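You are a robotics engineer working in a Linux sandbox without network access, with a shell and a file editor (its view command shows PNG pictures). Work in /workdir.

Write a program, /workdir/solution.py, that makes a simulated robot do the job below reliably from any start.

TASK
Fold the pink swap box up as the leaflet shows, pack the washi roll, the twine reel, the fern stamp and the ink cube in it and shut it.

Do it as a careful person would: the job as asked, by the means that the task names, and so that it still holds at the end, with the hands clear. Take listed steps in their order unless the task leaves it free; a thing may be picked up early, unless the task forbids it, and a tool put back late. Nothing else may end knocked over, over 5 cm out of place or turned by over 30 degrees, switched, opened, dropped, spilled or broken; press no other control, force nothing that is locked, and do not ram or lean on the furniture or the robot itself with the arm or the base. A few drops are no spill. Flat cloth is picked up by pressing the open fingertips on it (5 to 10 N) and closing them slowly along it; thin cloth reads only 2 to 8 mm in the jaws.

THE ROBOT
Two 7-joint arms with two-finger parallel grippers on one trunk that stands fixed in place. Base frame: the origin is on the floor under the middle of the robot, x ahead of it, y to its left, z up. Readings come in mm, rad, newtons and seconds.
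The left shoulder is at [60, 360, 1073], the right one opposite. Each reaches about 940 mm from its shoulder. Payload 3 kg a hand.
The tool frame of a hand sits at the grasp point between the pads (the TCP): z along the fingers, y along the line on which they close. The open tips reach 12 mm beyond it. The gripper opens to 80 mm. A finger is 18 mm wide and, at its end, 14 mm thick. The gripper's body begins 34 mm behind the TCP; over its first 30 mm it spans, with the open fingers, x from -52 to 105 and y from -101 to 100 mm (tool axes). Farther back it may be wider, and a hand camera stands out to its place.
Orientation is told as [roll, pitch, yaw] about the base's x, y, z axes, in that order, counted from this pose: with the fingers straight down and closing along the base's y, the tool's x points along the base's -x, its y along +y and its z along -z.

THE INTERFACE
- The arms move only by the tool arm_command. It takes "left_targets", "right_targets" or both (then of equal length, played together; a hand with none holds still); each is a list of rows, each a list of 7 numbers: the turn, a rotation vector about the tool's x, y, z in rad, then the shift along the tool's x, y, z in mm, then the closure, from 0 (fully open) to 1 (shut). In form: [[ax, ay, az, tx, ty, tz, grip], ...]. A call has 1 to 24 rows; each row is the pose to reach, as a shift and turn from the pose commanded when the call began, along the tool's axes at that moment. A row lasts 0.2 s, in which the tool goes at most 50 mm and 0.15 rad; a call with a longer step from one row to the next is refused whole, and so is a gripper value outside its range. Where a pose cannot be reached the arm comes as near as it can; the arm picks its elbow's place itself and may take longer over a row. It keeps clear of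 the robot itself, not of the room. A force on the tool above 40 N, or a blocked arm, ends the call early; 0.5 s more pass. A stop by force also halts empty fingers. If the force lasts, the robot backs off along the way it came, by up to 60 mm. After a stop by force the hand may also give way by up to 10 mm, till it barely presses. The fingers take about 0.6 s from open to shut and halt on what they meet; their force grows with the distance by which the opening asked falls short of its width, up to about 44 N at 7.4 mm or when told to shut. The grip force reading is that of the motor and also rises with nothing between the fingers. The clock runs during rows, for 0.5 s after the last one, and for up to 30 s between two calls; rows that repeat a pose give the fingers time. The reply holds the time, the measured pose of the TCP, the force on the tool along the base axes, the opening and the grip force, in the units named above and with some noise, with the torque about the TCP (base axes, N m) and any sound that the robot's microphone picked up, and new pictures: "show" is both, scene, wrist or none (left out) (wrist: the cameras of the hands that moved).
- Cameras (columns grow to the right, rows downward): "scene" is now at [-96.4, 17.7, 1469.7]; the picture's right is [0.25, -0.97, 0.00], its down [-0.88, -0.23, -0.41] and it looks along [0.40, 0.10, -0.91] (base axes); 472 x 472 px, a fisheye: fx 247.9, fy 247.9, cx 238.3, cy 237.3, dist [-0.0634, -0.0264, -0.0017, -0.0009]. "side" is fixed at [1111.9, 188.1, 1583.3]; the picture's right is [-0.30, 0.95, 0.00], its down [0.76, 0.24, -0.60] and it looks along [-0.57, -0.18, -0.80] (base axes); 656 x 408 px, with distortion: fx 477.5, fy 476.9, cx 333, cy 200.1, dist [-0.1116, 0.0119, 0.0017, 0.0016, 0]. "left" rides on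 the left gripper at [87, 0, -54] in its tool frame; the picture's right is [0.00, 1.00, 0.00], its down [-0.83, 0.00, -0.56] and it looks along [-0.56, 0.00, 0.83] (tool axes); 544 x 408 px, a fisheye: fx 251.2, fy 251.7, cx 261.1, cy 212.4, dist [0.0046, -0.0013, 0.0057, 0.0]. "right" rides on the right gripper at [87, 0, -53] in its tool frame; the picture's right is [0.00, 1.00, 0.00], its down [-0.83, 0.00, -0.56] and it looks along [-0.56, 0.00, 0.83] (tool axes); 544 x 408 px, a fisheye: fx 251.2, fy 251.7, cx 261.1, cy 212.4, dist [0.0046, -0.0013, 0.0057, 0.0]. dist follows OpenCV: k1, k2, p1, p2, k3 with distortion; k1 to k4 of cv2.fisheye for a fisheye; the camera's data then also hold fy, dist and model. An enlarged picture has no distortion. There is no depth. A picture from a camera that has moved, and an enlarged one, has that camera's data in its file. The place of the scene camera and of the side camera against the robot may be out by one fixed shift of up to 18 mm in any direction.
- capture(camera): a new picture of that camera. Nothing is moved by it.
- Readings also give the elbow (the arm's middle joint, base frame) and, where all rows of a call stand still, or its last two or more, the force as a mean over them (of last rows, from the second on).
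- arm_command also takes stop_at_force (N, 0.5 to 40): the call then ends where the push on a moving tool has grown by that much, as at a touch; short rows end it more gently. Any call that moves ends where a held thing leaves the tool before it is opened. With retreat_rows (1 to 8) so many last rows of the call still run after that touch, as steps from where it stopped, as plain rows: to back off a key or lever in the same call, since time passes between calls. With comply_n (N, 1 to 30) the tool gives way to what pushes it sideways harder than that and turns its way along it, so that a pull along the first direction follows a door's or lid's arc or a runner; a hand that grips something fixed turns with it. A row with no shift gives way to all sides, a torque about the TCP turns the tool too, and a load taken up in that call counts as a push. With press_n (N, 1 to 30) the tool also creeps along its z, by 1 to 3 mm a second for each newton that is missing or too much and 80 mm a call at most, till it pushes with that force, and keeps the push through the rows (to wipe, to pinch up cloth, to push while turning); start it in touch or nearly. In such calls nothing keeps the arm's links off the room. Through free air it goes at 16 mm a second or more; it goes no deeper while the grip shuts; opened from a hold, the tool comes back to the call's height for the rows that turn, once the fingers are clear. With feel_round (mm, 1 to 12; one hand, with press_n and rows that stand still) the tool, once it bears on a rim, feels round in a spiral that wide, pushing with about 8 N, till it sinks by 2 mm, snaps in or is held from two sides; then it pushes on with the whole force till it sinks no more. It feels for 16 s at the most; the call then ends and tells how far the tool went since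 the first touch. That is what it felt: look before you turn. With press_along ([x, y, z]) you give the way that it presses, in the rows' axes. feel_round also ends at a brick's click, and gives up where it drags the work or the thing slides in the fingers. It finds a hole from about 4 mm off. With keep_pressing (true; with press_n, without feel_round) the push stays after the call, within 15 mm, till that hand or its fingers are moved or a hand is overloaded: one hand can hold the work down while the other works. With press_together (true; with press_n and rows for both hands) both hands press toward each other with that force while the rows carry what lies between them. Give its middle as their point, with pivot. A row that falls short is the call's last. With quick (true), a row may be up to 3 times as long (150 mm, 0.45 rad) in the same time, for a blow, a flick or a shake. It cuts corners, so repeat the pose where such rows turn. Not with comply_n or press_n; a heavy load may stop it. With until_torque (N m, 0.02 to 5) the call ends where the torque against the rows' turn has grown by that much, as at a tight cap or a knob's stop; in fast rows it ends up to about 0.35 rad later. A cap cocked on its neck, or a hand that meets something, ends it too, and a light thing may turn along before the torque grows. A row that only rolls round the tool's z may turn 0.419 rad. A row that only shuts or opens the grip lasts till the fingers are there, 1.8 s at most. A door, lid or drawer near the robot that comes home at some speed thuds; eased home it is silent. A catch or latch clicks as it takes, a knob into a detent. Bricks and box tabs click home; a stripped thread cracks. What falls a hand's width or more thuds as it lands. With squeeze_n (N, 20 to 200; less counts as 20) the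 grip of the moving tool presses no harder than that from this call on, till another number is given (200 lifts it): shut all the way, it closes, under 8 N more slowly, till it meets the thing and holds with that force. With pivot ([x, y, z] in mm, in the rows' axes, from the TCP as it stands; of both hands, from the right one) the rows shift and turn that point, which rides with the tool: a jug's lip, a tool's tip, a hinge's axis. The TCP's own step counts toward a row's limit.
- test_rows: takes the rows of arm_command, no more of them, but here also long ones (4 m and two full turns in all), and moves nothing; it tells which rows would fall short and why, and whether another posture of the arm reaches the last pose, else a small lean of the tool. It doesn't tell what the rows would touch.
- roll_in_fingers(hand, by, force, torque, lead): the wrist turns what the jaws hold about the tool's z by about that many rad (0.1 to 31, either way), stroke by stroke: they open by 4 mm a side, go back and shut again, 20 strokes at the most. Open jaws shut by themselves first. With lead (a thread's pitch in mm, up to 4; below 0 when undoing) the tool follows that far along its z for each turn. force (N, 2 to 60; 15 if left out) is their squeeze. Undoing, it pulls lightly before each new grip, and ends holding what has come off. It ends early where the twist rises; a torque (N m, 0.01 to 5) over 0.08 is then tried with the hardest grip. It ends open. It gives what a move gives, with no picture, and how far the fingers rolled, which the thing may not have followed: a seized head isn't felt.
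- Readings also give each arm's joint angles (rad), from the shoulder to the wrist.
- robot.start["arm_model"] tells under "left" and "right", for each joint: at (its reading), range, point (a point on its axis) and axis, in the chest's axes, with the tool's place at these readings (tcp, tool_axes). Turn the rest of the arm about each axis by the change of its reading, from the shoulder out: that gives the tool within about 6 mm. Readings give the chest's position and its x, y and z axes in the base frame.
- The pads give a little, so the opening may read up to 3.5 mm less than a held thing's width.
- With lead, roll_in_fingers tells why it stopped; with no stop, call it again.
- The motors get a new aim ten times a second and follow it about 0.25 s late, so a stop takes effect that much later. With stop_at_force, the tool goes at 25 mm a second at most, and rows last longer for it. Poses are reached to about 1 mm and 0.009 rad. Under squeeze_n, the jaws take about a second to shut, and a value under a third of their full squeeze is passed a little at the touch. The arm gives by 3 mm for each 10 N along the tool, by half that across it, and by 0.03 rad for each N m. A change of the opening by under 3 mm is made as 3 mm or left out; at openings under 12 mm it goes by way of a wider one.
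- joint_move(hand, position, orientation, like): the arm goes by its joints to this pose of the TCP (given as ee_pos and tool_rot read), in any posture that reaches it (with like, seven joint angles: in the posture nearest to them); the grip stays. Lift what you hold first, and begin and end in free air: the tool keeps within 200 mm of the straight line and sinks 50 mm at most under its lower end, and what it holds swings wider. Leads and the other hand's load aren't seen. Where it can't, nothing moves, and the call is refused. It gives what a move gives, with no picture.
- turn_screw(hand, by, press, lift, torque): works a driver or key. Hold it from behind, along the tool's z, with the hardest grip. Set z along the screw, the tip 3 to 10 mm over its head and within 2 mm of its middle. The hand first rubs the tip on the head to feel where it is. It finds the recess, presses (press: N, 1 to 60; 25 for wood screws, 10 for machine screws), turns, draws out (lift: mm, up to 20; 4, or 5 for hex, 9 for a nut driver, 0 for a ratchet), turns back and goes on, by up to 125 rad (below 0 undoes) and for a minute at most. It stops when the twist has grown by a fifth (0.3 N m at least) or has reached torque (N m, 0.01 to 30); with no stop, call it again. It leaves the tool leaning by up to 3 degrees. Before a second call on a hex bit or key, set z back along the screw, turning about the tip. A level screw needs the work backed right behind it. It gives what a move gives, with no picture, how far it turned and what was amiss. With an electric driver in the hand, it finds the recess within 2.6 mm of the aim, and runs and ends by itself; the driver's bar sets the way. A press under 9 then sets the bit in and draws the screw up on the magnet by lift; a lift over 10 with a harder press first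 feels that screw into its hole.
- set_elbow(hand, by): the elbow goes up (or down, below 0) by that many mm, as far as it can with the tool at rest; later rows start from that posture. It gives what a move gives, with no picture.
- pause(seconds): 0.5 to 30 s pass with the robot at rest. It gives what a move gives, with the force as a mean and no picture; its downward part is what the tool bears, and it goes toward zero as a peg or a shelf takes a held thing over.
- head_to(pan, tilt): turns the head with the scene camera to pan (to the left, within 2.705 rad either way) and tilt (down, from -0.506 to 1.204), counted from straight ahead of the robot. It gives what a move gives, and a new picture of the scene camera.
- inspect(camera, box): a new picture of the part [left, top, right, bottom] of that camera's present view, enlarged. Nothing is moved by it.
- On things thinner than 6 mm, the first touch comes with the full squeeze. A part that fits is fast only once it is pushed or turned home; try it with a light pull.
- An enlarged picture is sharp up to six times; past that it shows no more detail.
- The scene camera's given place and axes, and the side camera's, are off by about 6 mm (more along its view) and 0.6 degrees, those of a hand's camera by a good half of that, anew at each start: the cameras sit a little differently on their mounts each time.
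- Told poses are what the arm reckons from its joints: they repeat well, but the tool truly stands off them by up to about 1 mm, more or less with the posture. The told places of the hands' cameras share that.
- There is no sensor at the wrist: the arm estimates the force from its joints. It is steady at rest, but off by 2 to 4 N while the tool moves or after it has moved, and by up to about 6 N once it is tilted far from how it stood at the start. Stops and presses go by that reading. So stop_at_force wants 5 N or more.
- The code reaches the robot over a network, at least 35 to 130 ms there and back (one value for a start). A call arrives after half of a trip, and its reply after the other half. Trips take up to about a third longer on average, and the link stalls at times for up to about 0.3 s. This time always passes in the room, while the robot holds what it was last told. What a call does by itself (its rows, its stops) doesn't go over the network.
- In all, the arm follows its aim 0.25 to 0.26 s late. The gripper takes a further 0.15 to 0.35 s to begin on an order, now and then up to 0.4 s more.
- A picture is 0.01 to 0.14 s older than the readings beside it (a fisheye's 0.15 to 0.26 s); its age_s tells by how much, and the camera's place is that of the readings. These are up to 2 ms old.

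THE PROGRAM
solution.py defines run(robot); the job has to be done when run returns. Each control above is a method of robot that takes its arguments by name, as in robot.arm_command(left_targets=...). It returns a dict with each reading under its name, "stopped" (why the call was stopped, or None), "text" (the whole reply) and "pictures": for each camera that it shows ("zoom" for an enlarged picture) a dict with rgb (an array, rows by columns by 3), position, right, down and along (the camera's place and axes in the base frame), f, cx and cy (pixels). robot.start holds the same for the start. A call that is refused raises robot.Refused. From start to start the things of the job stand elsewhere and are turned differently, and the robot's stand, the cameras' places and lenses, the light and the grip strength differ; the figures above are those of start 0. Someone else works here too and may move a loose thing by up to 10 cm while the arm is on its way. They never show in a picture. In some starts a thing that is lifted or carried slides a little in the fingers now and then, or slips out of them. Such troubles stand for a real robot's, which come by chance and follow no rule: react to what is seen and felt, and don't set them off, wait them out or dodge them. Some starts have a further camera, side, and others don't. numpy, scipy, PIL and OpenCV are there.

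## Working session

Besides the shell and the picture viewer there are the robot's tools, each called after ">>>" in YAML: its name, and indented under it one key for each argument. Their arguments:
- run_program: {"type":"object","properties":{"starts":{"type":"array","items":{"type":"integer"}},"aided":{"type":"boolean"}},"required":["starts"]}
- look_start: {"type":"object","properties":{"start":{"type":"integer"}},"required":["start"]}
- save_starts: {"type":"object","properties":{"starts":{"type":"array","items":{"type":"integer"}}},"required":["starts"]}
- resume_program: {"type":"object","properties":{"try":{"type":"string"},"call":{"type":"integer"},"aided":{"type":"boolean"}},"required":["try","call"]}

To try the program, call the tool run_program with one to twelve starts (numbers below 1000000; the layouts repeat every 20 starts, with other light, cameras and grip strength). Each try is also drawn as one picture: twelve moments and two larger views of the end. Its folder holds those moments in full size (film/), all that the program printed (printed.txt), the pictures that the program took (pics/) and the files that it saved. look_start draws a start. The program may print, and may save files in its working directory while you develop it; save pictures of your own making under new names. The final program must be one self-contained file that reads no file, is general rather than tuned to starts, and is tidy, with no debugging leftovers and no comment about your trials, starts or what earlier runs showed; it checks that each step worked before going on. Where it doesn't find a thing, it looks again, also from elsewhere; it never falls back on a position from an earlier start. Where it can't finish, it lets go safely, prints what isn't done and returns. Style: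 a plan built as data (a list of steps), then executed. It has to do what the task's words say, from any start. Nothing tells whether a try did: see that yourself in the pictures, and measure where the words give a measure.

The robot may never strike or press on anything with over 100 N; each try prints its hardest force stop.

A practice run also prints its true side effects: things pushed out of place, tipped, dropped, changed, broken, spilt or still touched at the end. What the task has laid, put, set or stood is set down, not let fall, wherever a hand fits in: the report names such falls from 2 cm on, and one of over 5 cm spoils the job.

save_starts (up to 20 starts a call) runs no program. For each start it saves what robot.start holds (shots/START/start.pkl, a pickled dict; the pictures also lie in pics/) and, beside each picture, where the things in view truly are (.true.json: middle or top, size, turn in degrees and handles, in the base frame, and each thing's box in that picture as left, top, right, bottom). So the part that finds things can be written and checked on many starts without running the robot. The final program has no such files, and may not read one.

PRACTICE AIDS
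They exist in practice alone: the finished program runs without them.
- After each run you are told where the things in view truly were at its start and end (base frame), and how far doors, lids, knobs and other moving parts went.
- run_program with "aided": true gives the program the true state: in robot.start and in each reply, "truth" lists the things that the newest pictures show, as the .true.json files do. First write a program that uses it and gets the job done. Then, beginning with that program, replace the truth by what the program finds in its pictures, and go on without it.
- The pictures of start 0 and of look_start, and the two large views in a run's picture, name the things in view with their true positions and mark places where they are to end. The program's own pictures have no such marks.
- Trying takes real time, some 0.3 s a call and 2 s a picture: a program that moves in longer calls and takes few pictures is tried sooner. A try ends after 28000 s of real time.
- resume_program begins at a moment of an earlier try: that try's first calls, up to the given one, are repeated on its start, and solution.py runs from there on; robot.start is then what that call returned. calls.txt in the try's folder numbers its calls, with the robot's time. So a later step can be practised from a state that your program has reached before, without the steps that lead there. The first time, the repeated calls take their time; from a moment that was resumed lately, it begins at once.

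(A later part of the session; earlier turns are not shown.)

```bash
cd /workdir && awk 'length>120' solution.py | head; sed -n 1040,1700p solution.py
```

```text
        self.holder = 'left'                # the hand that last pinned the card
        self.seated = False                 # whether the rolled wall has been pressed down firmly
        self.missed = False                 # whether the jaws have closed beside the item that they were to take
        self.placed = set()                 # the goods that have been set down in the box

    @property
    def angle(self):
        return self.sight.angles

    def pose(self, point, axes, by=TIP, width=None, place=None):
        """The pose that puts the tool's point `by` at a point of the box frame."""
        x, y, yaw = self.sight.place if place is None else place
        frame = turn(z=yaw)
        return Pose(vec(x, y, self.sight.table) + frame @ (vec(*point) - axes @ by), frame @ axes, width)

    def go(self, hand, point, axes, by=TIP, width=None, **options):
        return self.arms.go(hand, self.pose(point, axes, by, width), **options)

    def fly(self, hand, point, axes, by=TIP, width=None, height=CRUISE):
        self.arms.fly(hand, self.pose(point, axes, by, width), self.sight.table + height)

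    def rise(self, hand, height=CRUISE):
        self.arms.rise(hand, self.sight.table + height)

    def before_touching(self):
        if self.untouched:
            self.sight.check_box_stayed()
        self.untouched = False

    def press(self, hand, point, axes, newtons, width, by=TIP, keep=True, doubt=6):
        """Comes down on the card at a point, whose height is known within doubt, and pins it there."""
        point = vec(*point)
        self.fly(hand, point + 55 * UP, axes, by, width)
        self.before_touching()
        self.go(hand, point + doubt * UP, axes, by, step=15)
        self.go(hand, point - doubt * UP, axes, by, step=2, stop_at_force=6)
        self.arms.bear(hand, newtons, keep)
        self.holder = hand
        off = self.arms.measured(hand).position[2] - self.pose(point, axes, by).position[2]
        if abs(off) > doubt or self.arms.force(hand)[2] < newtons / 3:
            raise Trouble('the card is not where the hand was to hold it')

    def pin_end(self, hand, newtons):
        """Pins the wall that still lies flat at this hand's end of the floor, leaning away from the other hand."""
        sy = 1 if hand == 'left' else -1
        self.press(hand, (12, 103 * sy, 6), attitude(-90 * sy, 0, 25 * sy), newtons, 60)

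    def stand_back(self, height=CRUISE + 10):
        """Takes the hands to where their cameras see the whole box, one from each end."""
        inward = max(0.0, SHORTEST_REACH - self.sight.place[0])
        posts = {'left': self.pose((inward, 240, height), attitude(-90), width=FULL_OPENING),
                 'right': self.pose((0, -180, height), attitude(90), width=FULL_OPENING)}
        for hand in HANDS:
            self.rise(hand)
        for hand in sorted(HANDS, key=lambda h: np.linalg.norm(self.arms.aim[h].position - posts[OTHER[h]].position)):
            self.arms.fly(hand, posts[hand], self.sight.table + CRUISE)
        for hand in HANDS:
            self.arms.swing_elbow(hand)

    def look(self, loose, expected):
        """Finds the box anew, and the angles of the creases that may have moved."""
        for height in (CRUISE + 10, CRUISE + 60, CRUISE + 110):
            try:
                self.stand_back(height)
            except Trouble as trouble:
                print(f'Trouble in standing back: {trouble}')
                self.let_go()
                continue
            if self.sight.find_box(loose, expected):
                self.untouched = True
                return
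        raise Trouble('the box is not to be seen')

    def let_go(self):
        """Sets down what is carried and frees both hands, the one that pins the card last."""
        for hand in (OTHER[self.holder], self.holder):
            try:
                self.arms.settle(hand)
                if hand == 'right' and self.arms.carrying:
                    self.arms.carrying = False
                    above = self.arms.aim[hand].tip[2] - self.sight.table
                    self.arms.go(hand, self.arms.aim[hand].raised(3 - above), stop_at_force=6)
                if 1.5 < self.arms.opening(hand) < 50:
                    self.arms.jaws(hand, self.arms.opening(hand) + 10, squeeze_n=200)
                self.rise(hand)
            except Trouble as trouble:
                print(f'The {hand} hand could not rise: {trouble}')
                self.arms.swing_elbow(hand, slack=np.inf)

    def station(self, name):
        """Where on the table the box has to stand for a part of the work, as x, y and yaw."""
        station = STATIONS[name]
        y = max(station.y, self.sight.tray_end + station.room)
        edge = self.sight.edge_at(y)
        return vec(np.clip(station.x, edge + station.depth[0], edge + station.depth[1]), y, self.sight.edge_yaw)

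    def knows_table(self):
        return self.sight.edge_point is not None

    def knows_goods(self):
        return self.sight.tray_end is not None

    def stands_at(self, name, slack=1.0):
        """Whether the box is near enough to a station; slack widens what is allowed."""
        return bool(np.all(abs(self.sight.place - self.station(name)) < slack * vec(5, 14, 2.5)))

    def within_reach(self, name):
        return self.sight.place[0] > min(self.station(name)[0], SHORTEST_REACH) - 15 and self.stands_at(name, 4)

    def strip_depth(self):
        """How far from the table's edge the middle of the front strip's end lies."""
        x, y, _ = self.pose((0, -170, 0), FINGERS_DOWN).position
        return x - self.sight.edge_at(y)

    def overhangs(self, name):
        return self.angle['front wall'] > 20 or 28 < self.strip_depth() < 49 and self.stands_at(name, 2)

    def strip_is_creased(self):
        return self.angle['wall top'] + self.angle['inner wall'] > 28

    def wall_is_rolled(self):
        return self.arms.clicks > 0 or 78 < self.angle['front wall'] < 105

    def tabs_are_home(self):
        return self.seated and self.arms.clicks > 0

    def back_is_creased(self):
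        back, lid = self.angle['back wall'], self.angle['lid']
        return back + lid > 6 and min(back, lid) > 1.5

    def lid_is_level(self):
        return self.angle['back wall'] + self.angle['lid'] > 176

    def holds(self, item):
        off = self.sight.in_box_frame(self.sight.spots[item.name].middle) - item.slot
        return item.name in self.placed and bool(np.linalg.norm(off) < 9)


def survey(job):
    """Finds the blank and the table, trues the cameras on the blank and feels the table's height."""
    sight, arms = job.sight, job.arms
    sight.spot_blank()
    middle = vec(np.clip(sight.place[0], 520, 590), np.clip(sight.place[1], 60, 170), 0)
    views = []
    for hand, point, axes in (('right', (-60, -300, 200), attitude(45)),
                              ('left', (0, 60, 200), attitude(0)),
                              ('left', (60, 80, 200), attitude(180)),
                              ('left', (30, 240, 180), attitude(-90)),
                              ('right', (0, -100, 200), attitude(0)),
                              ('right', (0, -60, 200), attitude(180, -15, 0)),
                              ('right', (30, -180, 180), attitude(90))):
        arms.fly(hand, job.pose(point, axes, width=FULL_OPENING, place=middle), sight.table + 180)
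        views.append(sight.view(hand))
    views.append(sight.view('scene'))
    sight.calibrate(views)
    job.untouched = True
    job.fly('right', (0, -260, CRUISE), attitude(90))
    job.press('left', (10, 20, CARD), attitude(0), 10, FULL_OPENING, keep=False, doubt=25)
    sight.table = arms.measured('left').tip[2] - CARD - 0.3
    sight.calibrate(views, table_is_felt=True)
    sight.edge_point, sight.edge_yaw = find_edge(views[:-1], sight.table, sight.place)
    job.stand_back()


def search_for(job, items, least=GOOD_MATCH):
    """Looks down on the table from one place after another until all these goods have been seen."""
    sight, missing = job.sight, items
    places = [sight.spots[item.name].middle[:2] for item in items if item.name in sight.spots][:1]
    places += [(sight.edge_at(y) + depth, y) for y, depth in
               ((-170, 120), (-40, 120), (-300, 120), (80, 100), (-170, 190), (-420, 120))]
    for x, y in places:
        job.arms.fly('right', Pose(vec(x, y - 20, sight.table + 170), attitude(90), FULL_OPENING),
                     sight.table + CRUISE)
        view = sight.view('right')
        missing = [item for item in missing if not sight.find(view, item, (x, y), least)]
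        if not missing:
            return
    raise Trouble('not to be seen: ' + ', '.join(item.name for item in missing))


def find_tray(job):
    """Finds the goods; their square tells how far the tray reaches toward the box."""
    unseen = [item for item in ITEMS if item.name not in job.sight.spots]
    search_for(job, unseen, FAIR_MATCH if job.attempt else GOOD_MATCH)
    middles = np.array([spot.middle for spot in job.sight.spots.values()])
    job.sight.tray_middle = middle = middles.mean(axis=0)
    job.sight.tray_end = middle[1] + np.clip((middles[:, 1].max() - middle[1]) / GOODS_HALF, 1, 1.42) * TRAY_HALF


def drag_blank(job, station):
    """Slides the blank under the open fingertips of both hands, or of the left where the right is too far."""
    arms, before = job.arms, job.sight.place.copy()
    way = job.station(station) - before
    if way[0] < -60:
        way[0] += 15                        # a long way toward the table's edge ends short of it
    way *= 1.12                             # the card lags behind the fingers
    holds = {'left': ((10, 150, CARD), attitude(0), FULL_OPENING), 'right': ((12, -102, CARD), attitude(90), 60)}
    if not all(reaches('right', job.pose(*holds['right'][:2], place=place)) for place in (before, before + way)):
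        holds, way[2] = {'left': ((10, 20, CARD), attitude(0), FULL_OPENING)}, 0
    for hand, (point, axes, width) in holds.items():
        job.press(hand, point, axes, 10, width, keep=False)
    shares = np.linspace(0, 1, 5)[1:]
    arms.move({hand: [arms.aim[hand].turned(turn(z=way[2] * share), vec(*before[:2], 0)).shifted(*way[:2] * share)
                      for share in shares] for hand in holds}, step=6, swing=1.7)
    job.sight.shift_box(before + way / 1.12)


def grip_front_wall(job):
    job.fly('right', (0, FRONT_MIDDLE, 70), attitude(180), width=30)
    job.before_touching()
    if not job.go('right', (0, FRONT_MIDDLE, 24), attitude(180), stop_at_force=10):
        raise Trouble('the fingers did not pass the front wall')
    job.arms.jaws('right', 0, squeeze_n=30)
    if not 6 < job.arms.opening('right') < 14:
        raise Trouble('the front wall is not in the jaws')


def free_front_wall(job):
    job.seated = False                      # handling lifts the inner wall a little
    job.arms.jaws('right', 28, squeeze_n=200)
    job.rise('right')


def move_box(job, station):
    """Slides the box by its front wall."""
    goal = job.station(station)
    grip_front_wall(job)
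    job.arms.go('right', job.pose((0, FRONT_MIDDLE, 24), attitude(180), place=goal), step=15, swing=3, dwell=1)
    job.sight.shift_box(goal)
    free_front_wall(job)


def against(hinge, outward, angle, reach, axes):
    """Where the shut fingers' tip stands while they bear on a flap's outside, reach from its crease."""
    outward = vec(*outward, 0)
    normal = outward * sin(angle) - UP * cos(angle)
    inward = -normal @ axes
    corner = np.tanh(inward / 0.1) * (FINGER_WIDTH / 2 - 1, FINGER_THICKNESS - 1, 0) - UP + inward
    along = np.cross(outward, UP)
    offset = axes @ corner
    offset -= offset @ along * along
    return vec(*hinge) + reach * (outward * cos(angle) + UP * sin(angle)) + normal * CARD / 2 - offset


class Flap(NamedTuple):
    """A flat flap that one hand folds over with its shut fingers while the other pins the card."""
    hand: str
    hinge: tuple                            # the point of the crease where the fingers work
    outward: tuple
    width: float
    attitudes: tuple                        # of the hand, at the start and with the flap laid over
    fold_to: float                          # past its goal, since card springs back
    seconds: float
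    holder: tuple                           # point, attitude and opening of the other hand
    rock: float = 0.0                       # tilt over the table's edge that lifts it; 0 where it overhangs


LID_HOLDER = ((-23, 193, 7), (42, -22.3, -20.1), 76)
FLAPS = {
    'far side': Flap('left', (FLOOR_X, 62), (1, 0), SIDE_WIDTH, ((0, 25, 0), (0, 25, 0)), 156, 12,
                     ((-25, -56, 6), (90, 0, -20), 76), rock=10),
    'near side': Flap('right', (-FLOOR_X, -56), (-1, 0), SIDE_WIDTH, ((180, -30, 0), (180, -30, 0)), 156, 12,
                      ((18, 37, 5), (-180, 18, 0), 68)),
    'far wing': Flap('left', (LID_X, 235), (1, 0), WING_WIDTH, ((-14, 25, 10), (-14, 25, 10)), 112, 0.5,
                     LID_HOLDER, rock=10),
    'tuck': Flap('left', (43, 268), (0, 1), TUCK_WIDTH, ((-100, 0, 23), (-100, 0, 23)), 172, 12,
                 LID_HOLDER, rock=13),
    'near wing': Flap('right', (-LID_X, 184), (-1, 0), WING_WIDTH, ((153, -28, -8), (152, -44, -8)), 117, 0.5,
                      ((16, 195, 6), (-158, 22.3, 9), 76)),
}


def fold_flap(job, name):
    """Gets the fingers under a flap, folds it past its goal and holds it there for a while."""
    flap, arms = FLAPS[name], job.arms
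    hand, holder = flap.hand, OTHER[flap.hand]
    hinge, outward, start = (*flap.hinge, CARD / 2), vec(*flap.outward, 0), attitude(*flap.attitudes[0])

    def on_flap(angle):
        first, last = np.array(flap.attitudes)
        axes = attitude(*first + (last - first) * np.interp(angle, (60, 150), (0, 1)))
        reach = flap.width * np.interp(angle, (0, 60, 130), (0.86, 0.79, 0.74))
        return job.pose(against(hinge, flap.outward, angle, reach, axes), axes)

    under = against(hinge, flap.outward, 0, flap.width - 5, start)
    lowest = abs(start[2, :2]) @ (FINGER_WIDTH / 2, FINGER_THICKNESS)
    under[2] = lowest + 1.5 if flap.rock else under[2] - 16
    outside = under + 17 * outward
    point, lean, width = flap.holder
    aside = (*outside[:2], CRUISE), start   # where the hand waits, clear of the other arm
    if hand == 'right':
        aside = (outside[0] - 20, -130, 90), attitude(flap.attitudes[0][0], -10, 0)
    job.fly(hand, *aside, width=0)
    job.press(holder, point, attitude(*lean), 10 if flap.rock else 22, width, keep=not flap.rock)
    job.go(hand, outside + 45 * UP, start)
    job.go(hand, outside, start, step=20)
    if flap.rock:
        level, y = arms.aim[holder], arms.aim[holder].position[1]
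        tilt = turn(*turn(z=job.sight.edge_yaw) @ (0, -flap.rock, 0))
        arms.go(holder, level.turned(tilt, vec(job.sight.edge_at(y), y, job.sight.table)), swing=2.3, dwell=2)
    job.go(hand, under, start, step=10)
    if flap.rock:
        arms.go(holder, level, swing=1.7, dwell=2)
< truncated lines 304-370 >
...roll, reach, wall)[0]), axes, corner)

    arms.swing_elbow('right', -0.35)        # keeps the forearm out of line with the leaning hand
    job.fly('right', (x, -186, 60), axes, corner, width=0)
    job.press('left', (20, 44, 6), attitude(-90, 0, 22), 20, 60)
    if flat:
        job.go('right', (x, -184, -15), axes, corner, step=25)
        job.go('right', (x, -167, -15), axes, corner, step=10)
    arms.go('right', *map(lifting, span(0 if flat else 20, 60, 10)), rolling(0, 36, 75), rolling(0, 36), step=8)
    arms.go('right', *(rolling(r, np.interp(r, (30, 60, 90), (38, 34, 28))) for r in span(15, 90, 15)), step=6)
    arms.pause(5)
    arms.go('right', rolling(60, 34), job.pose((-35, -80, 85), axes, corner),
            job.pose((-35, -130, 100), axes, corner), step=10)


CURLED = {'front wall': 52, 'wall top': 54, 'inner wall': 60}       # the strip, rolled once and let go
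LOCKED = {'front wall': 89, 'wall top': 87, 'inner wall': 92}
CLOSED_UP = 10.8                            # the rolled wall is thinner than this when its tabs are over the slots


def lock_front_wall(job):
    """Rolls the inner wall down between the jaws and pushes its tabs into their slots."""
    arms, outside = job.arms, -FLOOR_Y - CARD / 2

    def rolling(roll, outer, lean, reach=28, wall=90):
        """The inner finger leads the strip; the outer one stands at y = outer."""
        point, normal = on_strip(roll, reach, wall)
        closing = vec(cos(lean), -sin(lean))
        if normal @ closing < 0:
            point = point - 12 * closing
        width = (point[0] - outer) / cos(lean)
        return job.pose((0, *point), attitude(180, 0, lean), (0, -width / 2, 12), width)

    stages = [(50, -175, -20, 30, 40), (55, -145, -20, 30, 60), (65, -120, -20, 30, 80), (75, -104, -20, 30, 88),
              (85, -84, -20), (90, outside, -20), (105, outside, -18), (120, outside, -15),
              (135, outside, -10, 31), (150, outside, -5, 34)]
    poses = [rolling(*stage) for stage in stages]
    if job.angle['wall top'] + job.angle['inner wall'] > 75:        # curled so far that the outer finger goes first
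        poses[:6] = [job.pose((0, y, 20), attitude(180, 0, -30), (0, FULL_OPENING / 2, 12), FULL_OPENING)
                     for y in (-135, outside)]
    job.fly('right', (0, -160, 100), attitude(180, 0, -20), width=poses[0].width)
    job.pin_end('left', 15)
    arms.go('right', poses[0], step=10)
    for pair in zip(poses[::2], poses[1::2]):
        arms.go('right', *pair, step=4, swing=2.9, dwell=2)
    job.angle.update(CURLED)
    for width, z in ((21, 20), (18, 20.5), (15, 21), (12, 22), (8, 22)):
        job.go('right', (0, outside + max(width, 9) / 2, z), attitude(180), width=width, step=2, dwell=3)
    if push_tabs_in(job):
        job.angle.update(LOCKED)
    arms.jaws('right', 40)
    job.rise('right', 70)
    job.go('right', (-20, -170, 100), attitude(150))


def push_tabs_in(job):
    """Works the gripped wall up and down until it closes up over its slots. Returns whether it has."""
    arms, clicks = job.arms, job.arms.clicks
    for _ in range(4):
        for z in (24, 26, 27):
            if arms.opening('right') > CLOSED_UP:
                job.go('right', (0, FRONT_MIDDLE, z), attitude(180), step=2, dwell=3)
        for z in span(19, 1, 2):
            job.go('right', (0, FRONT_MIDDLE, z), attitude(180), step=2, dwell=2)
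            if arms.clicks >= clicks + 2 or arms.force('right')[2] > 28:
                break
        if arms.opening('right') < CLOSED_UP:
            arms.go('right', arms.measured('right'), step=3)
            return True
        job.go('right', (0, FRONT_MIDDLE, 21), attitude(180), step=3, dwell=2)
    return False


def seat_front_wall(job):
    """Presses on the top of the rolled wall until it is level and both tabs have clicked home."""
    arms, y, axes = job.arms, FRONT_MIDDLE + 8, attitude(180, 0, 9)     # tilted to bear on the inner edge
    if job.attempt and not arms.clicks:     # the tabs stand beside their slots
        job.pin_end('left', 15)
        grip_front_wall(job)
        push_tabs_in(job)
        free_front_wall(job)
    job.fly('right', (0, y, RIM + 20), axes, width=0)
    job.before_touching()
    job.go('right', (0, y, RIM + 4), axes, step=10, dwell=1)
    for z in span(RIM - 3, RIM - 19, 2):
        job.go('right', (0, y, z), axes, step=2, dwell=2)
        if arms.measured('right').tip[2] < job.sight.table + RIM - 6:
            raise Trouble('the fingers slid off the front wall')
        if arms.force('right')[2] > (23 if arms.clicks >= 2 else 31):
            job.seated = True
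            job.angle.update(LOCKED)
            break
    job.go('right', (0, y, RIM + 20), axes, step=10, dwell=1)


def behind_lid(job, back, lid, reach, x=0.0, by=TIP):
    """The left hand's pose for pushing on the outside of the lid, with back wall and lid at these angles."""
    axes = attitude(-90, 0, np.interp(back, (0, 45), (25, 40)))
    hinge = (x, FLOOR_Y + WALL * cos(back), CARD / 2 + WALL * sin(back))
    return job.pose(against(hinge, (0, 1), back + lid, reach, axes), axes, by)


def tipped(job, pose, y, angle):
    """A pose turned about the line on the table at this y of the box frame; above 0 the box's back rises."""
    pivot = job.pose((0, y, 0), FINGERS_DOWN, by=(0, 0, 0)).position
    return pose.turned(turn(*turn(z=job.sight.place[2]) @ (angle, 0, 0)), pivot)


def crease_back_wall(job):
    """Pins the back wall and tips the box over its crease, since a lift by the lid may bend the lid's crease only."""
    arms, axes = job.arms, attitude(90, 0, -20)
    job.fly('right', (-FLOOR_X, -60, 70), axes, width=30)
    job.press('left', (22, 108, 7), attitude(-90, 0, 30), 20, 40)
    if not job.go('right', (-FLOOR_X, -45, 24), axes, stop_at_force=10):
        raise Trouble('the fingers did not pass the near side')
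    arms.jaws('right', 0, squeeze_n=20)
    way = [tipped(job, arms.aim['right'], FLOOR_Y, -angle) for angle in span(0, 32, 4)]
    try:
        arms.go('right', *way, step=10, swing=3, dwell=2)
        arms.pause(5)
    finally:
        lower = [pose for pose in way[:0:-1] if pose.position[2] < arms.aim['right'].position[2]]
        arms.go('right', *lower, way[0], step=10, swing=3, dwell=2)
        arms.jaws('right', 30, squeeze_n=200)
    job.rise('right')


def raise_back_wall(job):
    """Stands the back wall up by the lid, then lays the lid back so that its flaps can be folded."""
    arms, start = job.arms, attitude(-90, 0, 25)
    crease_back_wall(job)
    job.fly('left', (0, 330, 60), start, width=0)
    grip_front_wall(job)
    level = arms.aim['right']
    arms.go('right', tipped(job, level, -FLOOR_Y - 1, 8), swing=1.7, dwell=1)
    job.go('left', (0, 330, 7), start)
    job.go('left', (0, 299, 7), start, step=10)
    arms.go('right', level, swing=1.7, dwell=1)
    rising = [behind_lid(job, a, 0, np.interp(a, (0, 20, 50), (167, 165, 130))) for a in (5, *span(10, 90, 10))]
    rising += [behind_lid(job, 90, a, 130) for a in (10, 18, 25)]
    arms.go('left', *rising, step=14, dwell=2)
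    arms.pause(4)
    arms.go('left', *rising[:3:-1], behind_lid(job, 32, 0, 130), job.pose((0, 330, 130), attitude(-90, 0, 40)), step=20)

    def inside(angle):
        point = (0, FLOOR_Y + 150 * cos(angle) - 12 * sin(angle), 6 + 150 * sin(angle))
        return job.pose(point, attitude(-90, 0, np.interp(angle, (0, 50), (10, 0))))

    job.go('left', (0, 310, 225), attitude(-90, 0, 6))
    job.go('left', (0, 150, 225), attitude(-90))
    arms.go('left', *map(inside, (62, 50, 40, 30, 20, 10, 0)), step=14, dwell=2)
    arms.go('left', *map(inside, (10, 20, 30, 40)), step=20)
    free_front_wall(job)


GRIP_HEIGHT = 10                            # of the fingertips over an item's foot; just clears the tray's rim
HOVER = 48                                  # over the grip, while the hand looks at the item
SWEEP = 40                                  # round the middle of a held item, with the fingers
CLEARANCE = 11                              # under a held item, which may slide down a little
HEADROOM = 40                               # under the shut lid


def hang(spot):
    """How far an item reaches below the fingertips at most. One that leans is gripped just under its middle."""
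    return spot.height / 2 - 6 if spot.axes is None else GRIP_HEIGHT


def room_for(job, item, pose):
    """How far the open jaws at a pose round an item stay from the walls and from the other goods."""
    across = np.linspace(-1, 1, 13) * (pose.width / 2 + FINGER_THICKNESS)
    points = pose.position + np.array(list(product((-9, 0, 9), across))) @ pose.axes[:, :2].T
    gaps = [other.gap_to(points[:, :2]).min() for other in job.sight.others(item) if other.top > pose.tip[2] - 2]
    if job.sight.table + RIM > pose.tip[2] - 2:
        out = abs(job.sight.in_box_frame(points) - (0, 1)).max(axis=1)
        gaps.append(71 - out.max() if job.sight.is_in_box(pose.position) else out.min() - 83)
    return min(gaps, default=np.inf)


def best_hold(job, spot):
    """The pose of the open jaws, square on an item's faces, that leaves the fingers most room."""
    tips = max(spot.top - spot.height + hang(spot), job.sight.table + FOOT + GRIP_HEIGHT)

    def hold(yaw, play, aside):
        x, y, _ = spot.middle + turn(z=yaw)[:, 0] * aside
        return Pose(vec(x, y, tips + TIP[2]), attitude(yaw), spot.width(yaw) + play)

    def worth(yaw, play, aside):
        room = min(room_for(job, spot.item, hold(yaw, play, aside)), play / 2)
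        return room - abs(aside) / 2 - spot.width(yaw) / 3 - abs(yaw - 90) / 100

    square_on = [yaw for yaw in span(0, 180, 1.5)
                 if spot.width(yaw) < min(spot.width(yaw - 1.5), spot.width(yaw + 1.5)) + 0.1]
    options = product(square_on, (16, 10, 6), (-6, 0, 6) if spot.axes is None else (0,))
    return hold(*max(options, key=lambda option: worth(*option)))


def hover_over(job, item):
    """Brings the open right hand over an item, and looks until the item is seen right below it."""
    sight = job.sight
    for _ in range(4):
        spot = sight.spots[item.name]
        above = best_hold(job, spot).raised(HOVER)._replace(width=FULL_OPENING)
        job.arms.fly('right', above, max(job.arms.aim['right'].tip[2], above.tip[2]))
        if sight.confirm(sight.view('right'), item) or spot.axes is None:
            return sight.spots[item.name]
        search_for(job, [each for each in ITEMS if each.name not in job.placed])
    raise Trouble(f'the {item.name} does not stay in its place')


def pick_up(job, spot):
    """Closes the jaws on an item that lies below the hand. Returns the hand's pose."""
    arms, hold = job.arms, best_hold(job, spot)
    arms.go('right', hold.raised(HOVER), dwell=3)
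    if not arms.go('right', hold, stop_at_force=8):
        raise Trouble(f'the fingers met something beside the {spot.item.name}')
    arms.jaws('right', 0, squeeze_n=20)
    least = spot.item.height if spot.axes is None else spot.width(hold.yaw)
    job.missed = not least - 5 < arms.opening('right') < spot.width(hold.yaw) + 8
    if job.missed:
        raise Trouble(f'the {spot.item.name} is not in the jaws')
    arms.carrying = True
    return hold._replace(width=None)


def carry(job, spot, goal, ground):
    """Takes the held item over a pose, no higher than what lies below asks for, so that a slip does little harm."""
    sight = job.sight
    poses = [job.arms.aim['right'], goal]
    if sight.is_in_box(poses[0].position) != sight.is_in_box(goal.position):      # keeps away from the corners
        poses.insert(1, job.pose((0, FRONT_MIDDLE, 0), attitude((poses[0].yaw + goal.yaw) / 2)))
    turns = [vec(*pose.position[:2], pose.yaw) for pose in poses]
    stops = np.vstack([turns[0]] + [np.linspace(a, b, int(np.linalg.norm((b - a)[:2]) / 20) + 2)[1:]
                                    for a, b in zip(turns, turns[1:])])
    to_wall = abs((abs(sight.in_box_frame(stops)) - (FLOOR_X, FLOOR_Y)).max(axis=1))
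    below = sight.table + np.maximum(RIM * (to_wall < SWEEP), ground)
    for other in sight.others(spot.item):
        near = other.gap_to(stops[:, :2]) < SWEEP
        below[near] = np.maximum(below[near], other.top)
    heights = maximum_filter1d(below, 3) + CLEARANCE + hang(spot) + TIP[2]
    job.arms.go('right', *(Pose(vec(x, y, z), attitude(yaw)) for (x, y, yaw), z in zip(stops, heights)),
                step=25, dwell=1)
    job.arms.settle('right')


def set_down(job, spot, pose, ground=TRAY_RIM):
    """Carries the held item over ground of this height to a pose, lowers it until it stands and lets go of it."""
    arms = job.arms
    carry(job, spot, pose, ground)
    job.before_touching()
    arms.go('right', pose.raised(4 - hang(spot)), stop_at_force=8)
    if arms.measured('right').position[2] > pose.position[2] + 14:
        raise Trouble(f'the {spot.item.name} met something on its way down')
    arms.carrying = False
    arms.jaws('right', min(arms.opening('right') + (20 if spot.axes is None else 7), FULL_OPENING))
    arms.go('right', pose.raised(HOVER), step=15, squeeze_n=200)


def move_item(job, spot, place, yaw=None):
    """Picks an item up and sets it down at a place, or back where it was if something is in the way."""
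    hold = pick_up(job, spot)
    yaw = hold.yaw if yaw is None else wrap(yaw, hold.yaw if spot.item.period else 100, 180)
    try:
        set_down(job, spot, Pose(vec(*place[:2], job.sight.table + CARD + hang(spot) + TIP[2]), attitude(yaw)))
    except Trouble as trouble:
        job.untouched = False
        if 'left the tool' in str(trouble):
            job.arms.carrying = False
            job.sight.spots[spot.item.name] = Spot(spot.item, job.arms.measured('right').position)
        else:
            job.rise('right', RIM + 2 * CLEARANCE + hang(spot))
            set_down(job, spot, hold, RIM + CLEARANCE)      # the walls may stand anywhere by now
        raise
    middle = vec(*place[:2], job.sight.table + FOOT + spot.height / 2)
    job.sight.spots[spot.item.name] = spot.moved(middle - spot.middle, yaw - hold.yaw)


def topple(job, spot):
    """Tips an item that stands on its edge over toward the middle of the tray."""
    way = spot.axes[:2, 2] * np.sign(spot.axes[:, 2] @ (job.sight.tray_middle - spot.middle))
    yaw = wrap(np.degrees(np.arctan2(way[1], way[0])) + 90, 90, 180)
    top = Pose(vec(*spot.middle[:2], spot.top - 8 + TIP[2]), attitude(yaw), 0)
    behind = top.shifted(*-way * (spot.item.height / 2 + 23))
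    job.arms.jaws('right', 0)
    job.arms.go('right', behind.raised(25), dwell=1)
    if not job.arms.go('right', behind, stop_at_force=8):
        raise Trouble(f'the fingers met something beside the {spot.item.name}')
    job.arms.go('right', top.shifted(*way * (spot.item.height - 16)), step=4, dwell=2)


def draw_inward(job, spot):
    """Draws an item out of a corner under the shut fingertips, while the left hand pins the lid."""
    x, y = job.sight.in_box_frame(spot.middle)
```

```bash
cd /workdir && sed -n 1700,1960p solution.py; cat mkd.sh; cat src/dev_log.py
```

```text
    x, y = job.sight.in_box_frame(spot.middle)
    rear = np.clip(1.25 * y, -56, 56)       # held there, it slides rather than tips
    job.press('left', (0, 200, 6), attitude(-90), 22, 76)
    job.press('right', (x, rear, spot.middle[2] - job.sight.table + 15), attitude(90), 7, 0, keep=False, doubt=15)
    way = turn(z=job.sight.place[2]) @ (-0.15 * x, -0.5 * y, 0)
    job.arms.go('right', job.arms.aim['right'].shifted(*way[:2]), step=4, dwell=2)
    job.let_go()


def pack(job, item):
    """Sets an item down in its corner of the box. One that leans or stands too tall is laid flat on the tray first."""
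    sight = job.sight
    job.placed.discard(item.name)
    if not job.attempt:
        sight.watch(item)
    elif job.missed or not sight.trace(item):
        job.missed = False
        search_for(job, [item])
    spot = hover_over(job, item)
    if not job.attempt:
        sight.watch(item)                   # again, since someone may have moved it
    if job.attempt % 2 and sight.is_in_box(spot.middle) and room_for(job, item, best_hold(job, spot)) < 3:
        draw_inward(job, spot)
    elif spot.height < HEADROOM:
        yaw = 90 if spot.rolls else item.slot_yaw       # so that it cannot roll into the way of a wing
        move_item(job, spot, job.pose((*item.slot, 0), FINGERS_DOWN).position, yaw + sight.place[2])
        job.arms.jaws('right', FULL_OPENING)
        if sight.confirm(sight.view('right'), item):
            job.placed.add(item.name)
    elif spot.axes is None or np.linalg.norm(spot.middle - sight.home) > 45:
        move_item(job, spot, sight.home)
    else:
        topple(job, spot)


def on_lid(lid, reach, off):
    """The y and z of a point reach from the lid's crease and off its outside, with the back wall up."""
    return vec(FLOOR_Y - reach * sin(lid) + off * cos(lid), CARD / 2 + WALL + reach * cos(lid) + off * sin(lid))


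RIDGE_X = 19.0                              # where a left finger leads the lid, so that the other meets the far wing


def push_lid_over(job):
    """Pushes the lid up and over from behind with one left finger while the right hand pins the front wall."""
    one_finger, x = (0, -(FULL_OPENING + FINGER_THICKNESS) / 2, 12), RIDGE_X - FINGER_THICKNESS / 2
    back, lid, low = job.angle['back wall'], job.angle['lid'], attitude(-90, 0, 25)
    end = FLOOR_Y + WALL * cos(back) + LID_LENGTH * cos(back + lid)
    lying = back + lid < 35
    if lying:
        job.fly('left', (x, end + 40, 60), low, one_finger, FULL_OPENING)
    job.press('right', (0, FRONT_MIDDLE - 1, RIM), attitude(90, 0, -30), 15, 56, by=(8, 0, 12))
    if lying:
        job.go('left', (x, end + 40, 7), low, one_finger)
        job.go('left', (x, end + 6, 7), low, one_finger, step=10)
    way = [(a, 0, np.interp(a, (5, 50), (139, 130))) for a in (5, *span(10, 90, 10))]
    way += [(90, 10, 130), (90, 20, 132), (90, 30, 134), (90, 38, 136)]
    job.arms.go('left', *(behind_lid(job, *w, x, one_finger) for w in way if w[0] + w[1] > back + lid - 30),
                step=12, dwell=2)


def guide_wings_in(job):
    """Brings the lid over, squeezes both wings inward and lowers them between the sides."""
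    arms, near = job.arms, attitude(33, -30, -10)

    def astride(lid, width, roll=30, lean=5):
        """One left finger holds the lid's ridge down; the other crosses the far wing's front edge."""
        point = on_lid(lid, LID_LENGTH, 0) + (-1, 1.6)
        return job.pose((RIDGE_X, *point), attitude(-93, roll, lean), (0, -width / 2, 12), width)

    def beside(lid, out):
        """The right fingers stand outside the near wing."""
        corner = (*np.sign(near[0, :2]) * (FINGER_WIDTH / 2, FINGER_THICKNESS), 12)
        return job.pose((-out, *on_lid(lid, 122, -17)), near, corner, 0)

    def release(lid):
        arms.move({'left': [astride(lid, 74, 27)], 'right': [beside(lid, 92)]}, step=5, dwell=2)
        job.go('right', (-120, -130, CRUISE), attitude(50, -10, -10))

    def give_up(lid, reason):
        """Lets the lid rise along its arc, so that it does not kick the box away."""
        release(lid)
        arms.go('left', *(astride(a, 74, np.interp(a, (20, 40), (0, 27)), np.interp(a, (0, 40), (30, 5)))
                          for a in span(lid, -10, 5)), step=6)
        job.go('left', (40, 170, 240), attitude(-90, 0, 20), width=FULL_OPENING)
        job.go('left', (40, 270, 200), attitude(-90))
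        raise Trouble(reason)

    push_lid_over(job)
    arms.go('left', astride(41, 80, 0, 38), astride(41, 80, 0, 15), astride(41, 80, 24), step=6, dwell=1)
    job.rise('right', 62)
    job.go('right', (0, -120, 70), attitude(90, 0, -30))
    job.go('right', (-110, -110, 110), attitude(52, -20, -15), width=0)
    arms.go('right', beside(41, 115), dwell=1)
    arms.settle('right')
    arms.go('right', beside(41, 92), dwell=2)
    slack = arms.force('left') - arms.force('right')
    for width, roll, out in ((70, 27, 79), (55.5, 30, 65)):
        arms.move({'left': [astride(41, width, roll)], 'right': [beside(41, out)]}, step=3, dwell=3)
    if job.attempt == 0 and (arms.force('left') - arms.force('right') - slack)[0] < 3:
        give_up(41, 'the box slipped out from between the fingers')
    free = arms.force('left')[2]
    for angles in ((44, 47), (50, 53), (56, 59, 62)):
        arms.move({'left': [astride(a, 55.5) for a in angles], 'right': [beside(a, 65) for a in angles]},
                  step=4, dwell=2)
        if arms.force('left')[2] > free + 9:
            give_up(angles[-1], 'the wings have caught on the sides')
    release(62)
    job.rise('left')


def shut_lid(job):
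    """Lowers the lid with the left hand while the right one leads the tuck in behind the front wall."""
    arms, guide, corner = job.arms, attitude(90, 0, -38), (-FINGER_WIDTH / 2, 0, 12)

    def cupping(lid):
        """One finger stands behind the back wall, the other lies on the lid."""
        behind = vec(FLOOR_Y + CARD / 2 + 0.5, 33)
        points = np.array([on_lid(lid, reach, CARD / 2) for reach in span(30, 100, 0.1)])
        y, z = behind - points[np.argmin(abs(np.linalg.norm(points - behind, axis=1) - FULL_OPENING))]
        return job.pose((0, *behind), attitude(0, 0, np.degrees(np.arctan2(-z, y))),
                        (0, FULL_OPENING / 2, 12), FULL_OPENING)

    def leading(lid):
        reach, slope = np.interp(lid, (68, 80), (18, 8)), 90 + lid + 98
        point = on_lid(lid, LID_LENGTH, 0) + reach * vec(cos(slope), sin(slope))
        return job.pose((0, *point + CARD / 2 * vec(sin(slope), -cos(slope))), guide, corner)

    now = job.angle['lid']
    first = cupping(now - 4)
    behind = turn(z=job.sight.place[2]) @ (0, 12, 0)
    if now < 80:
        job.fly('right', (0, -115, 70), guide, corner, width=0)
    arms.fly('left', first._replace(position=first.position + 2 * behind + 50 * UP), job.sight.table + CRUISE)
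    job.before_touching()
    arms.go('left', first._replace(position=first.position + behind), first, step=8)
    if now < 80:
        now = max(now, 68)
        arms.go('left', cupping(now), step=5, dwell=1)
        job.go('right', (0, -100, 66), guide, corner)
        arms.go('right', leading(now), step=4, dwell=2)
        angles = span(now, 81, 3)[1:]
        arms.move({'left': [cupping(a) for a in angles], 'right': [leading(a) for a in angles]}, step=2, dwell=2)
        arms.go('right', job.pose((0, -100, 75), guide, corner), job.pose((0, -150, 110), guide, corner))
    for lid in (85, 90, 94):
        arms.go('left', cupping(lid), step=3, dwell=2)
        if arms.force('left')[2] > 18:
            break
    last = arms.aim['left']
    arms.go('left', last._replace(position=last.position + behind / 2 + 8 * UP), step=5)


# ---------------------------------------------------------------------------------------------- the plan

@dataclass(frozen=True)
class Step:
    """A piece of the work: it is tried until the look that follows it shows that it is done."""
    name: str
    act: Callable
    arguments: tuple = ()
    goal: dict = field(default_factory=dict)        # crease: its lowest, usual and highest angle when done
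    check: Callable = lambda job, *arguments: True  # what else has to hold
    also_moves: tuple = ()                          # further creases that the step may bend
    needs: Optional['Step'] = None                  # what is seen to before each try
    tries: int = 3
    then_look: bool = True

    def is_done(self, job):
        return (all(low <= job.angle[crease] <= high for crease, (low, _, high) in self.goal.items())
                and self.check(job, *self.arguments))


SIDES = ('far side', 'near side')
FAR_EARS, NEAR_EARS = ('far front ear', 'far back ear'), ('near front ear', 'near back ear')
FRONT_EARS, BACK_EARS = zip(FAR_EARS, NEAR_EARS)
WINGS = ('far wing', 'near wing')
LID = ('back wall', 'lid')
UPRIGHT, TURNED_IN = (74, 85, 120), (40, 55, 110)


def blank_at(station, slack=1.0):
    return Step('slide the blank into place', drag_blank, (station,), check=partial(Job.stands_at, slack=slack),
                tries=7)


def box_at(station, slack=1.0):
    return Step('slide the box into place', move_box, (station,), check=partial(Job.stands_at, slack=slack),
                also_moves=LID)


EARS_IN_REACH = Step('bring the back ears within reach', drag_blank, ('ears',), check=Job.within_reach, tries=5)
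STRIP_OVER_EDGE = Step("bring the front over the table's edge", drag_blank, ('blank',), check=Job.overhangs, tries=7)

PLAN = [
    Step('find the blank and the table', survey, check=Job.knows_table, then_look=False),
    Step('find the goods', find_tray, check=Job.knows_goods, tries=2),
    Step('fold the far side up', fold_flap, ('far side',), {'far side': UPRIGHT},
         also_moves=FAR_EARS, needs=blank_at('blank')),
    Step('fold the near side up', fold_flap, ('near side',), {'near side': UPRIGHT},
         also_moves=NEAR_EARS, needs=blank_at('blank', 3)),
    Step('fold the front ears in', fold_ears, ('front',), dict.fromkeys(FRONT_EARS, UPRIGHT),
         also_moves=SIDES, needs=blank_at('blank', 4)),
    Step('fold the back ears in', fold_ears, ('back',), dict.fromkeys(BACK_EARS, UPRIGHT),
         also_moves=SIDES, needs=EARS_IN_REACH),
    Step('square the sides', square_sides, (), dict.fromkeys(SIDES, (78, 85, 100)), needs=EARS_IN_REACH),
    Step('raise the front wall', raise_front_wall, (), {'front wall': (30, 49, 100), 'wall top': (-10, 42, 120)},
         check=Job.strip_is_creased, also_moves=('inner wall',), needs=STRIP_OVER_EDGE),
    Step('roll the front wall over', lock_front_wall, (), {'front wall': (45, 89, 120)},
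         check=Job.wall_is_rolled, also_moves=SIDES, tries=4),
    Step('press its tabs home', seat_front_wall, check=Job.tabs_are_home, tries=5),
    Step('raise the back wall', raise_back_wall, check=Job.back_is_creased, also_moves=LID, needs=box_at('lid')),
    Step('fold the far wing in', fold_flap, ('far wing',), {'far wing': TURNED_IN},
         also_moves=LID, needs=box_at('lid')),
    Step('fold the tuck in', fold_flap, ('tuck',), {'tuck': (76, 96, 135)}, also_moves=LID, needs=box_at('lid', 1.5)),
    Step('fold the near wing in', fold_flap, ('near wing',), {'near wing': TURNED_IN},
         also_moves=('tuck',) + LID, needs=box_at('wing', 1.5)),
    *(Step(f'pack the {item.name}', pack, (item,), check=Job.holds, needs=box_at('goods', 1.5), tries=10)
      for item in ITEMS),
    box_at('shutting'),
    Step('press the front wall level again', seat_front_wall, check=Job.tabs_are_home),
    Step('bring the lid over, wings inside', guide_wings_in, (),
         {'back wall': (78, 90, 100), 'lid': (50, 61, 100), **dict.fromkeys(WINGS, (72, 87, 135))}),
    Step('shut the lid, tuck inside', shut_lid, (), {'lid': (80, 91, 102), 'back wall': (82, 90, 100)},
         check=Job.lid_is_level),
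]


def carry_out(job, step):
    """Tries a step until it is done. Returns whether it is."""
    for attempt in range(step.tries):
        if step.is_done(job) or step.needs and not carry_out(job, step.needs):
            break
        job.attempt = attempt
        try:
            step.act(job, *step.arguments)
        except Trouble as trouble:
            print(f'Trouble in "{step.name}": {trouble}')
            job.let_go()
        if step.then_look:
            job.look((*step.goal, *step.also_moves), {crease: usual for crease, (_, usual, _) in step.goal.items()})
    return step.is_done(job)


def run(robot):
    job, remaining = Job(robot), list(PLAN)
    try:
        while remaining and carry_out(job, remaining[0]):
            remaining.pop(0)
    except (Trouble, robot.Refused) as trouble:
        print(f'Cannot go on: {trouble}')
        job.let_go()
    if remaining:
        print('Not done: ' + '; '.join(step.name for step in remaining))
    else:
        print('The box is folded, packed and shut.')
#!/bin/bash
# development build
cat src/1_head.py src/2_arms.py src/3_model.py src/4a_view.py src/4c_goods.py src/4b_sight.py src/5_job.py src/6_plan.py src/dev_tail.py src/dev_log.py src/dev_quiet.py "$@" > solution.py && python3 -m py_compile solution.py

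# ---- development: compare sight with the truth
import pickle,time as _time
TN={'pink swap box '+k:v for k,v in {'right side':'far side','left side':'near side','right back ear':'far back ear','left back ear':'near back ear','right front ear':'far front ear','left front ear':'near front ear','front wall':'front wall','wall top':'wall top','inner wall':'inner wall','back wall':'back wall','lid':'lid','lid flap':'tuck','right lid wing':'far wing','left lid wing':'near wing'}.items()}
def things(r):
    t=r.get('truth') or []
    return {x['name']:x for x in (t['things'] if isinstance(t,dict) else t)}
def true_place(F):
    M={'back wall':(0,79),'front wall':(0,-79),'left side':(-74,0.5),'right side':(74,0.5)}
    b=F['pink swap box']; A=[(0,0)];B=[b['centre'][:2]]
    for k,v in M.items():
        if 'pink swap box '+k in F: A.append(v);B.append(F['pink swap box '+k]['pivot'][:2])
    A=np.array(A,float);B=np.array(B,float); a=A-A.mean(0); c=B-B.mean(0)
    yaw=np.degrees(np.arctan2((a[:,0]*c[:,1]-a[:,1]*c[:,0]).sum(),(a*c).sum())) if len(A)>1 else b['yaw']
    yaw=np.clip(yaw,b['yaw']-.5,b['yaw']+.5)
    return vec(*(B.mean(0)-turn(z=yaw)[:2,:2]@A.mean(0)),yaw)
class Spy:
    def __init__(s,r): s.r=r; s.F={}
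    def __getattr__(s,k):
        f=getattr(s.r,k)
        if k not in('capture','inspect'): return f
        def g(**a):
            x=f(**a); s.F.update(things(x)); return x
        return g
OVERRIDE=False; LOG=dict(n=0,views=[])
_vinit=View.__init__
def vinit(self,picture,camera,mount,blinds=()):
    _vinit(self,picture,camera,mount,blinds); self.args=(dict(picture),camera,np.array(mount),[np.array(b) for b in blinds]); LOG['views'].append(self.args)
View.__init__=vinit
def dump(s,tag,**k):
    LOG['n']+=1; pickle.dump(dict(views=LOG['views'],truth=s.robot.F,table=s.table,place=s.place,angles=s.angles,mounts=s.mounts,**k),open(f"v{LOG['n']:02d}_{tag}.pkl",'wb')); LOG['views']=[]; s.robot.F={}
_sinit=Sight.__init__
def sinit(self,robot,arms): _sinit(self,Spy(robot),arms)
Sight.__init__=sinit
_cal=Sight.calibrate
def cal(s,views,table_is_felt=False):
    F=s.robot.F; p0=s.place.copy()
    try: _cal(s,views,table_is_felt)
    finally:
        if 'pink swap box' in F: print('   calib from',p0-true_place(F),'err',s.place-true_place(F),'z %.1f'%s.table,*s.mounts.values())
        if not table_is_felt: dump(s,'calib',p0=p0); s.robot.F=F
Sight.calibrate=cal
_fb=Sight.find_box; FIT=[0]; _tb=track_box
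def track_box(*a):
    r=_tb(*a); FIT[0]=r[1]; return r
def fb(s,loose,expected):
    s.robot.F={}; LOG['views']=[]; before=np.r_[s.place,list(s.angles.values())]; t=_time.process_time(); ok=_fb(s,loose,expected); s.fit=FIT[0]; F=s.robot.F; LASTF.clear(); LASTF.update(F); t=_time.process_time()-t
    T={TN[k]:v['now'] for k,v in F.items() if k in TN}; tp=true_place(F) if 'pink swap box' in F else None
    print(f'   v{LOG["n"]+1}',s.place,'' if tp is None else s.place-tp,f'fit {s.fit:.2f} {t:.0f}s',' '.join(f'{k.replace(" ","_")}={v:.0f}'+(f'({T[k]:.0f})' if k in T else '') for k,v in s.angles.items() if k in loose or abs(v-T.get(k,v))>8))
    dump(s,'box',before=before,loose=loose,expected=expected,tp=tp,T=T)
    if OVERRIDE:
        bad=[k for k in T if abs(T[k]-s.angles[k])>9 and k not in('wall top','inner wall')]
        if tp is not None and np.any(abs(tp-s.place)>(5,5,2.5)): bad.append('place')
        if bad:
            print('   OVERRIDE',bad); s.angles.update(T)
            if tp is not None: s.shift_box(tp)
    return ok
Sight.find_box=fb
_fits=Sight.fits
def fits(s,view,item,middle,half):
    r=_fits(s,view,item,middle,half); t=s.robot.F.get(item.name); F=s.robot.F
    print(f'   v{LOG["n"]+1} goods {item.name[:5]}',half,*[f'{sc:.2f}'+(f' {sp.middle-t["centre"]}' if t else '') for sc,sp in r],f'tilt {t.get("tilt")}' if t else 'unseen')
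    V=LOG['views'][-1:]; dump(s,'goods',middle=middle,half=half,item=item.name); s.robot.F=F; return r
Sight.fits=fits
_fc=find_change; LASTF={}
def find_change(*a):
    r=_fc(*a); LOG['change']=r; return r
_tr=Sight.trace
def tr(s,item):
    m=s.spots[item.name].middle; t0=_time.process_time(); ok=_tr(s,item); sc,mid=LOG['change']; t=LASTF.get(item.name)
    print(f'   v{LOG["n"]+1} trace {item.name[:5]} {sc:.2f}',t and (mid-t['centre'],'at',s.in_box_frame(vec(*t['centre'])),round(t['centre'][2]-s.table),'tilt',t.get('tilt')),f'{_time.process_time()-t0:.1f}s')
    dump(s,'trace',before=[v.args for v in s.background],after=[v.args for v in s.views],erased=[(x.middle,x.axes) for x in LOG['erased']],middle=m,item=item.name,t=t)
    return ok
Sight.trace=tr
_w=Sight.watch
def w(s,item):
    if s.background is not s.views: LOG['erased']=[]
    LOG['erased'].append(s.spots[item.name]); _w(s,item)
Sight.watch=w
_ft=PLAN[1].act
def ft(job):
    s=job.sight; print('   edge',s.edge_at(150).round(1),s.edge_yaw); _ft(job); print('   tray_end %.0f'%s.tray_end)
object.__setattr__(PLAN[1],'act',ft)
```

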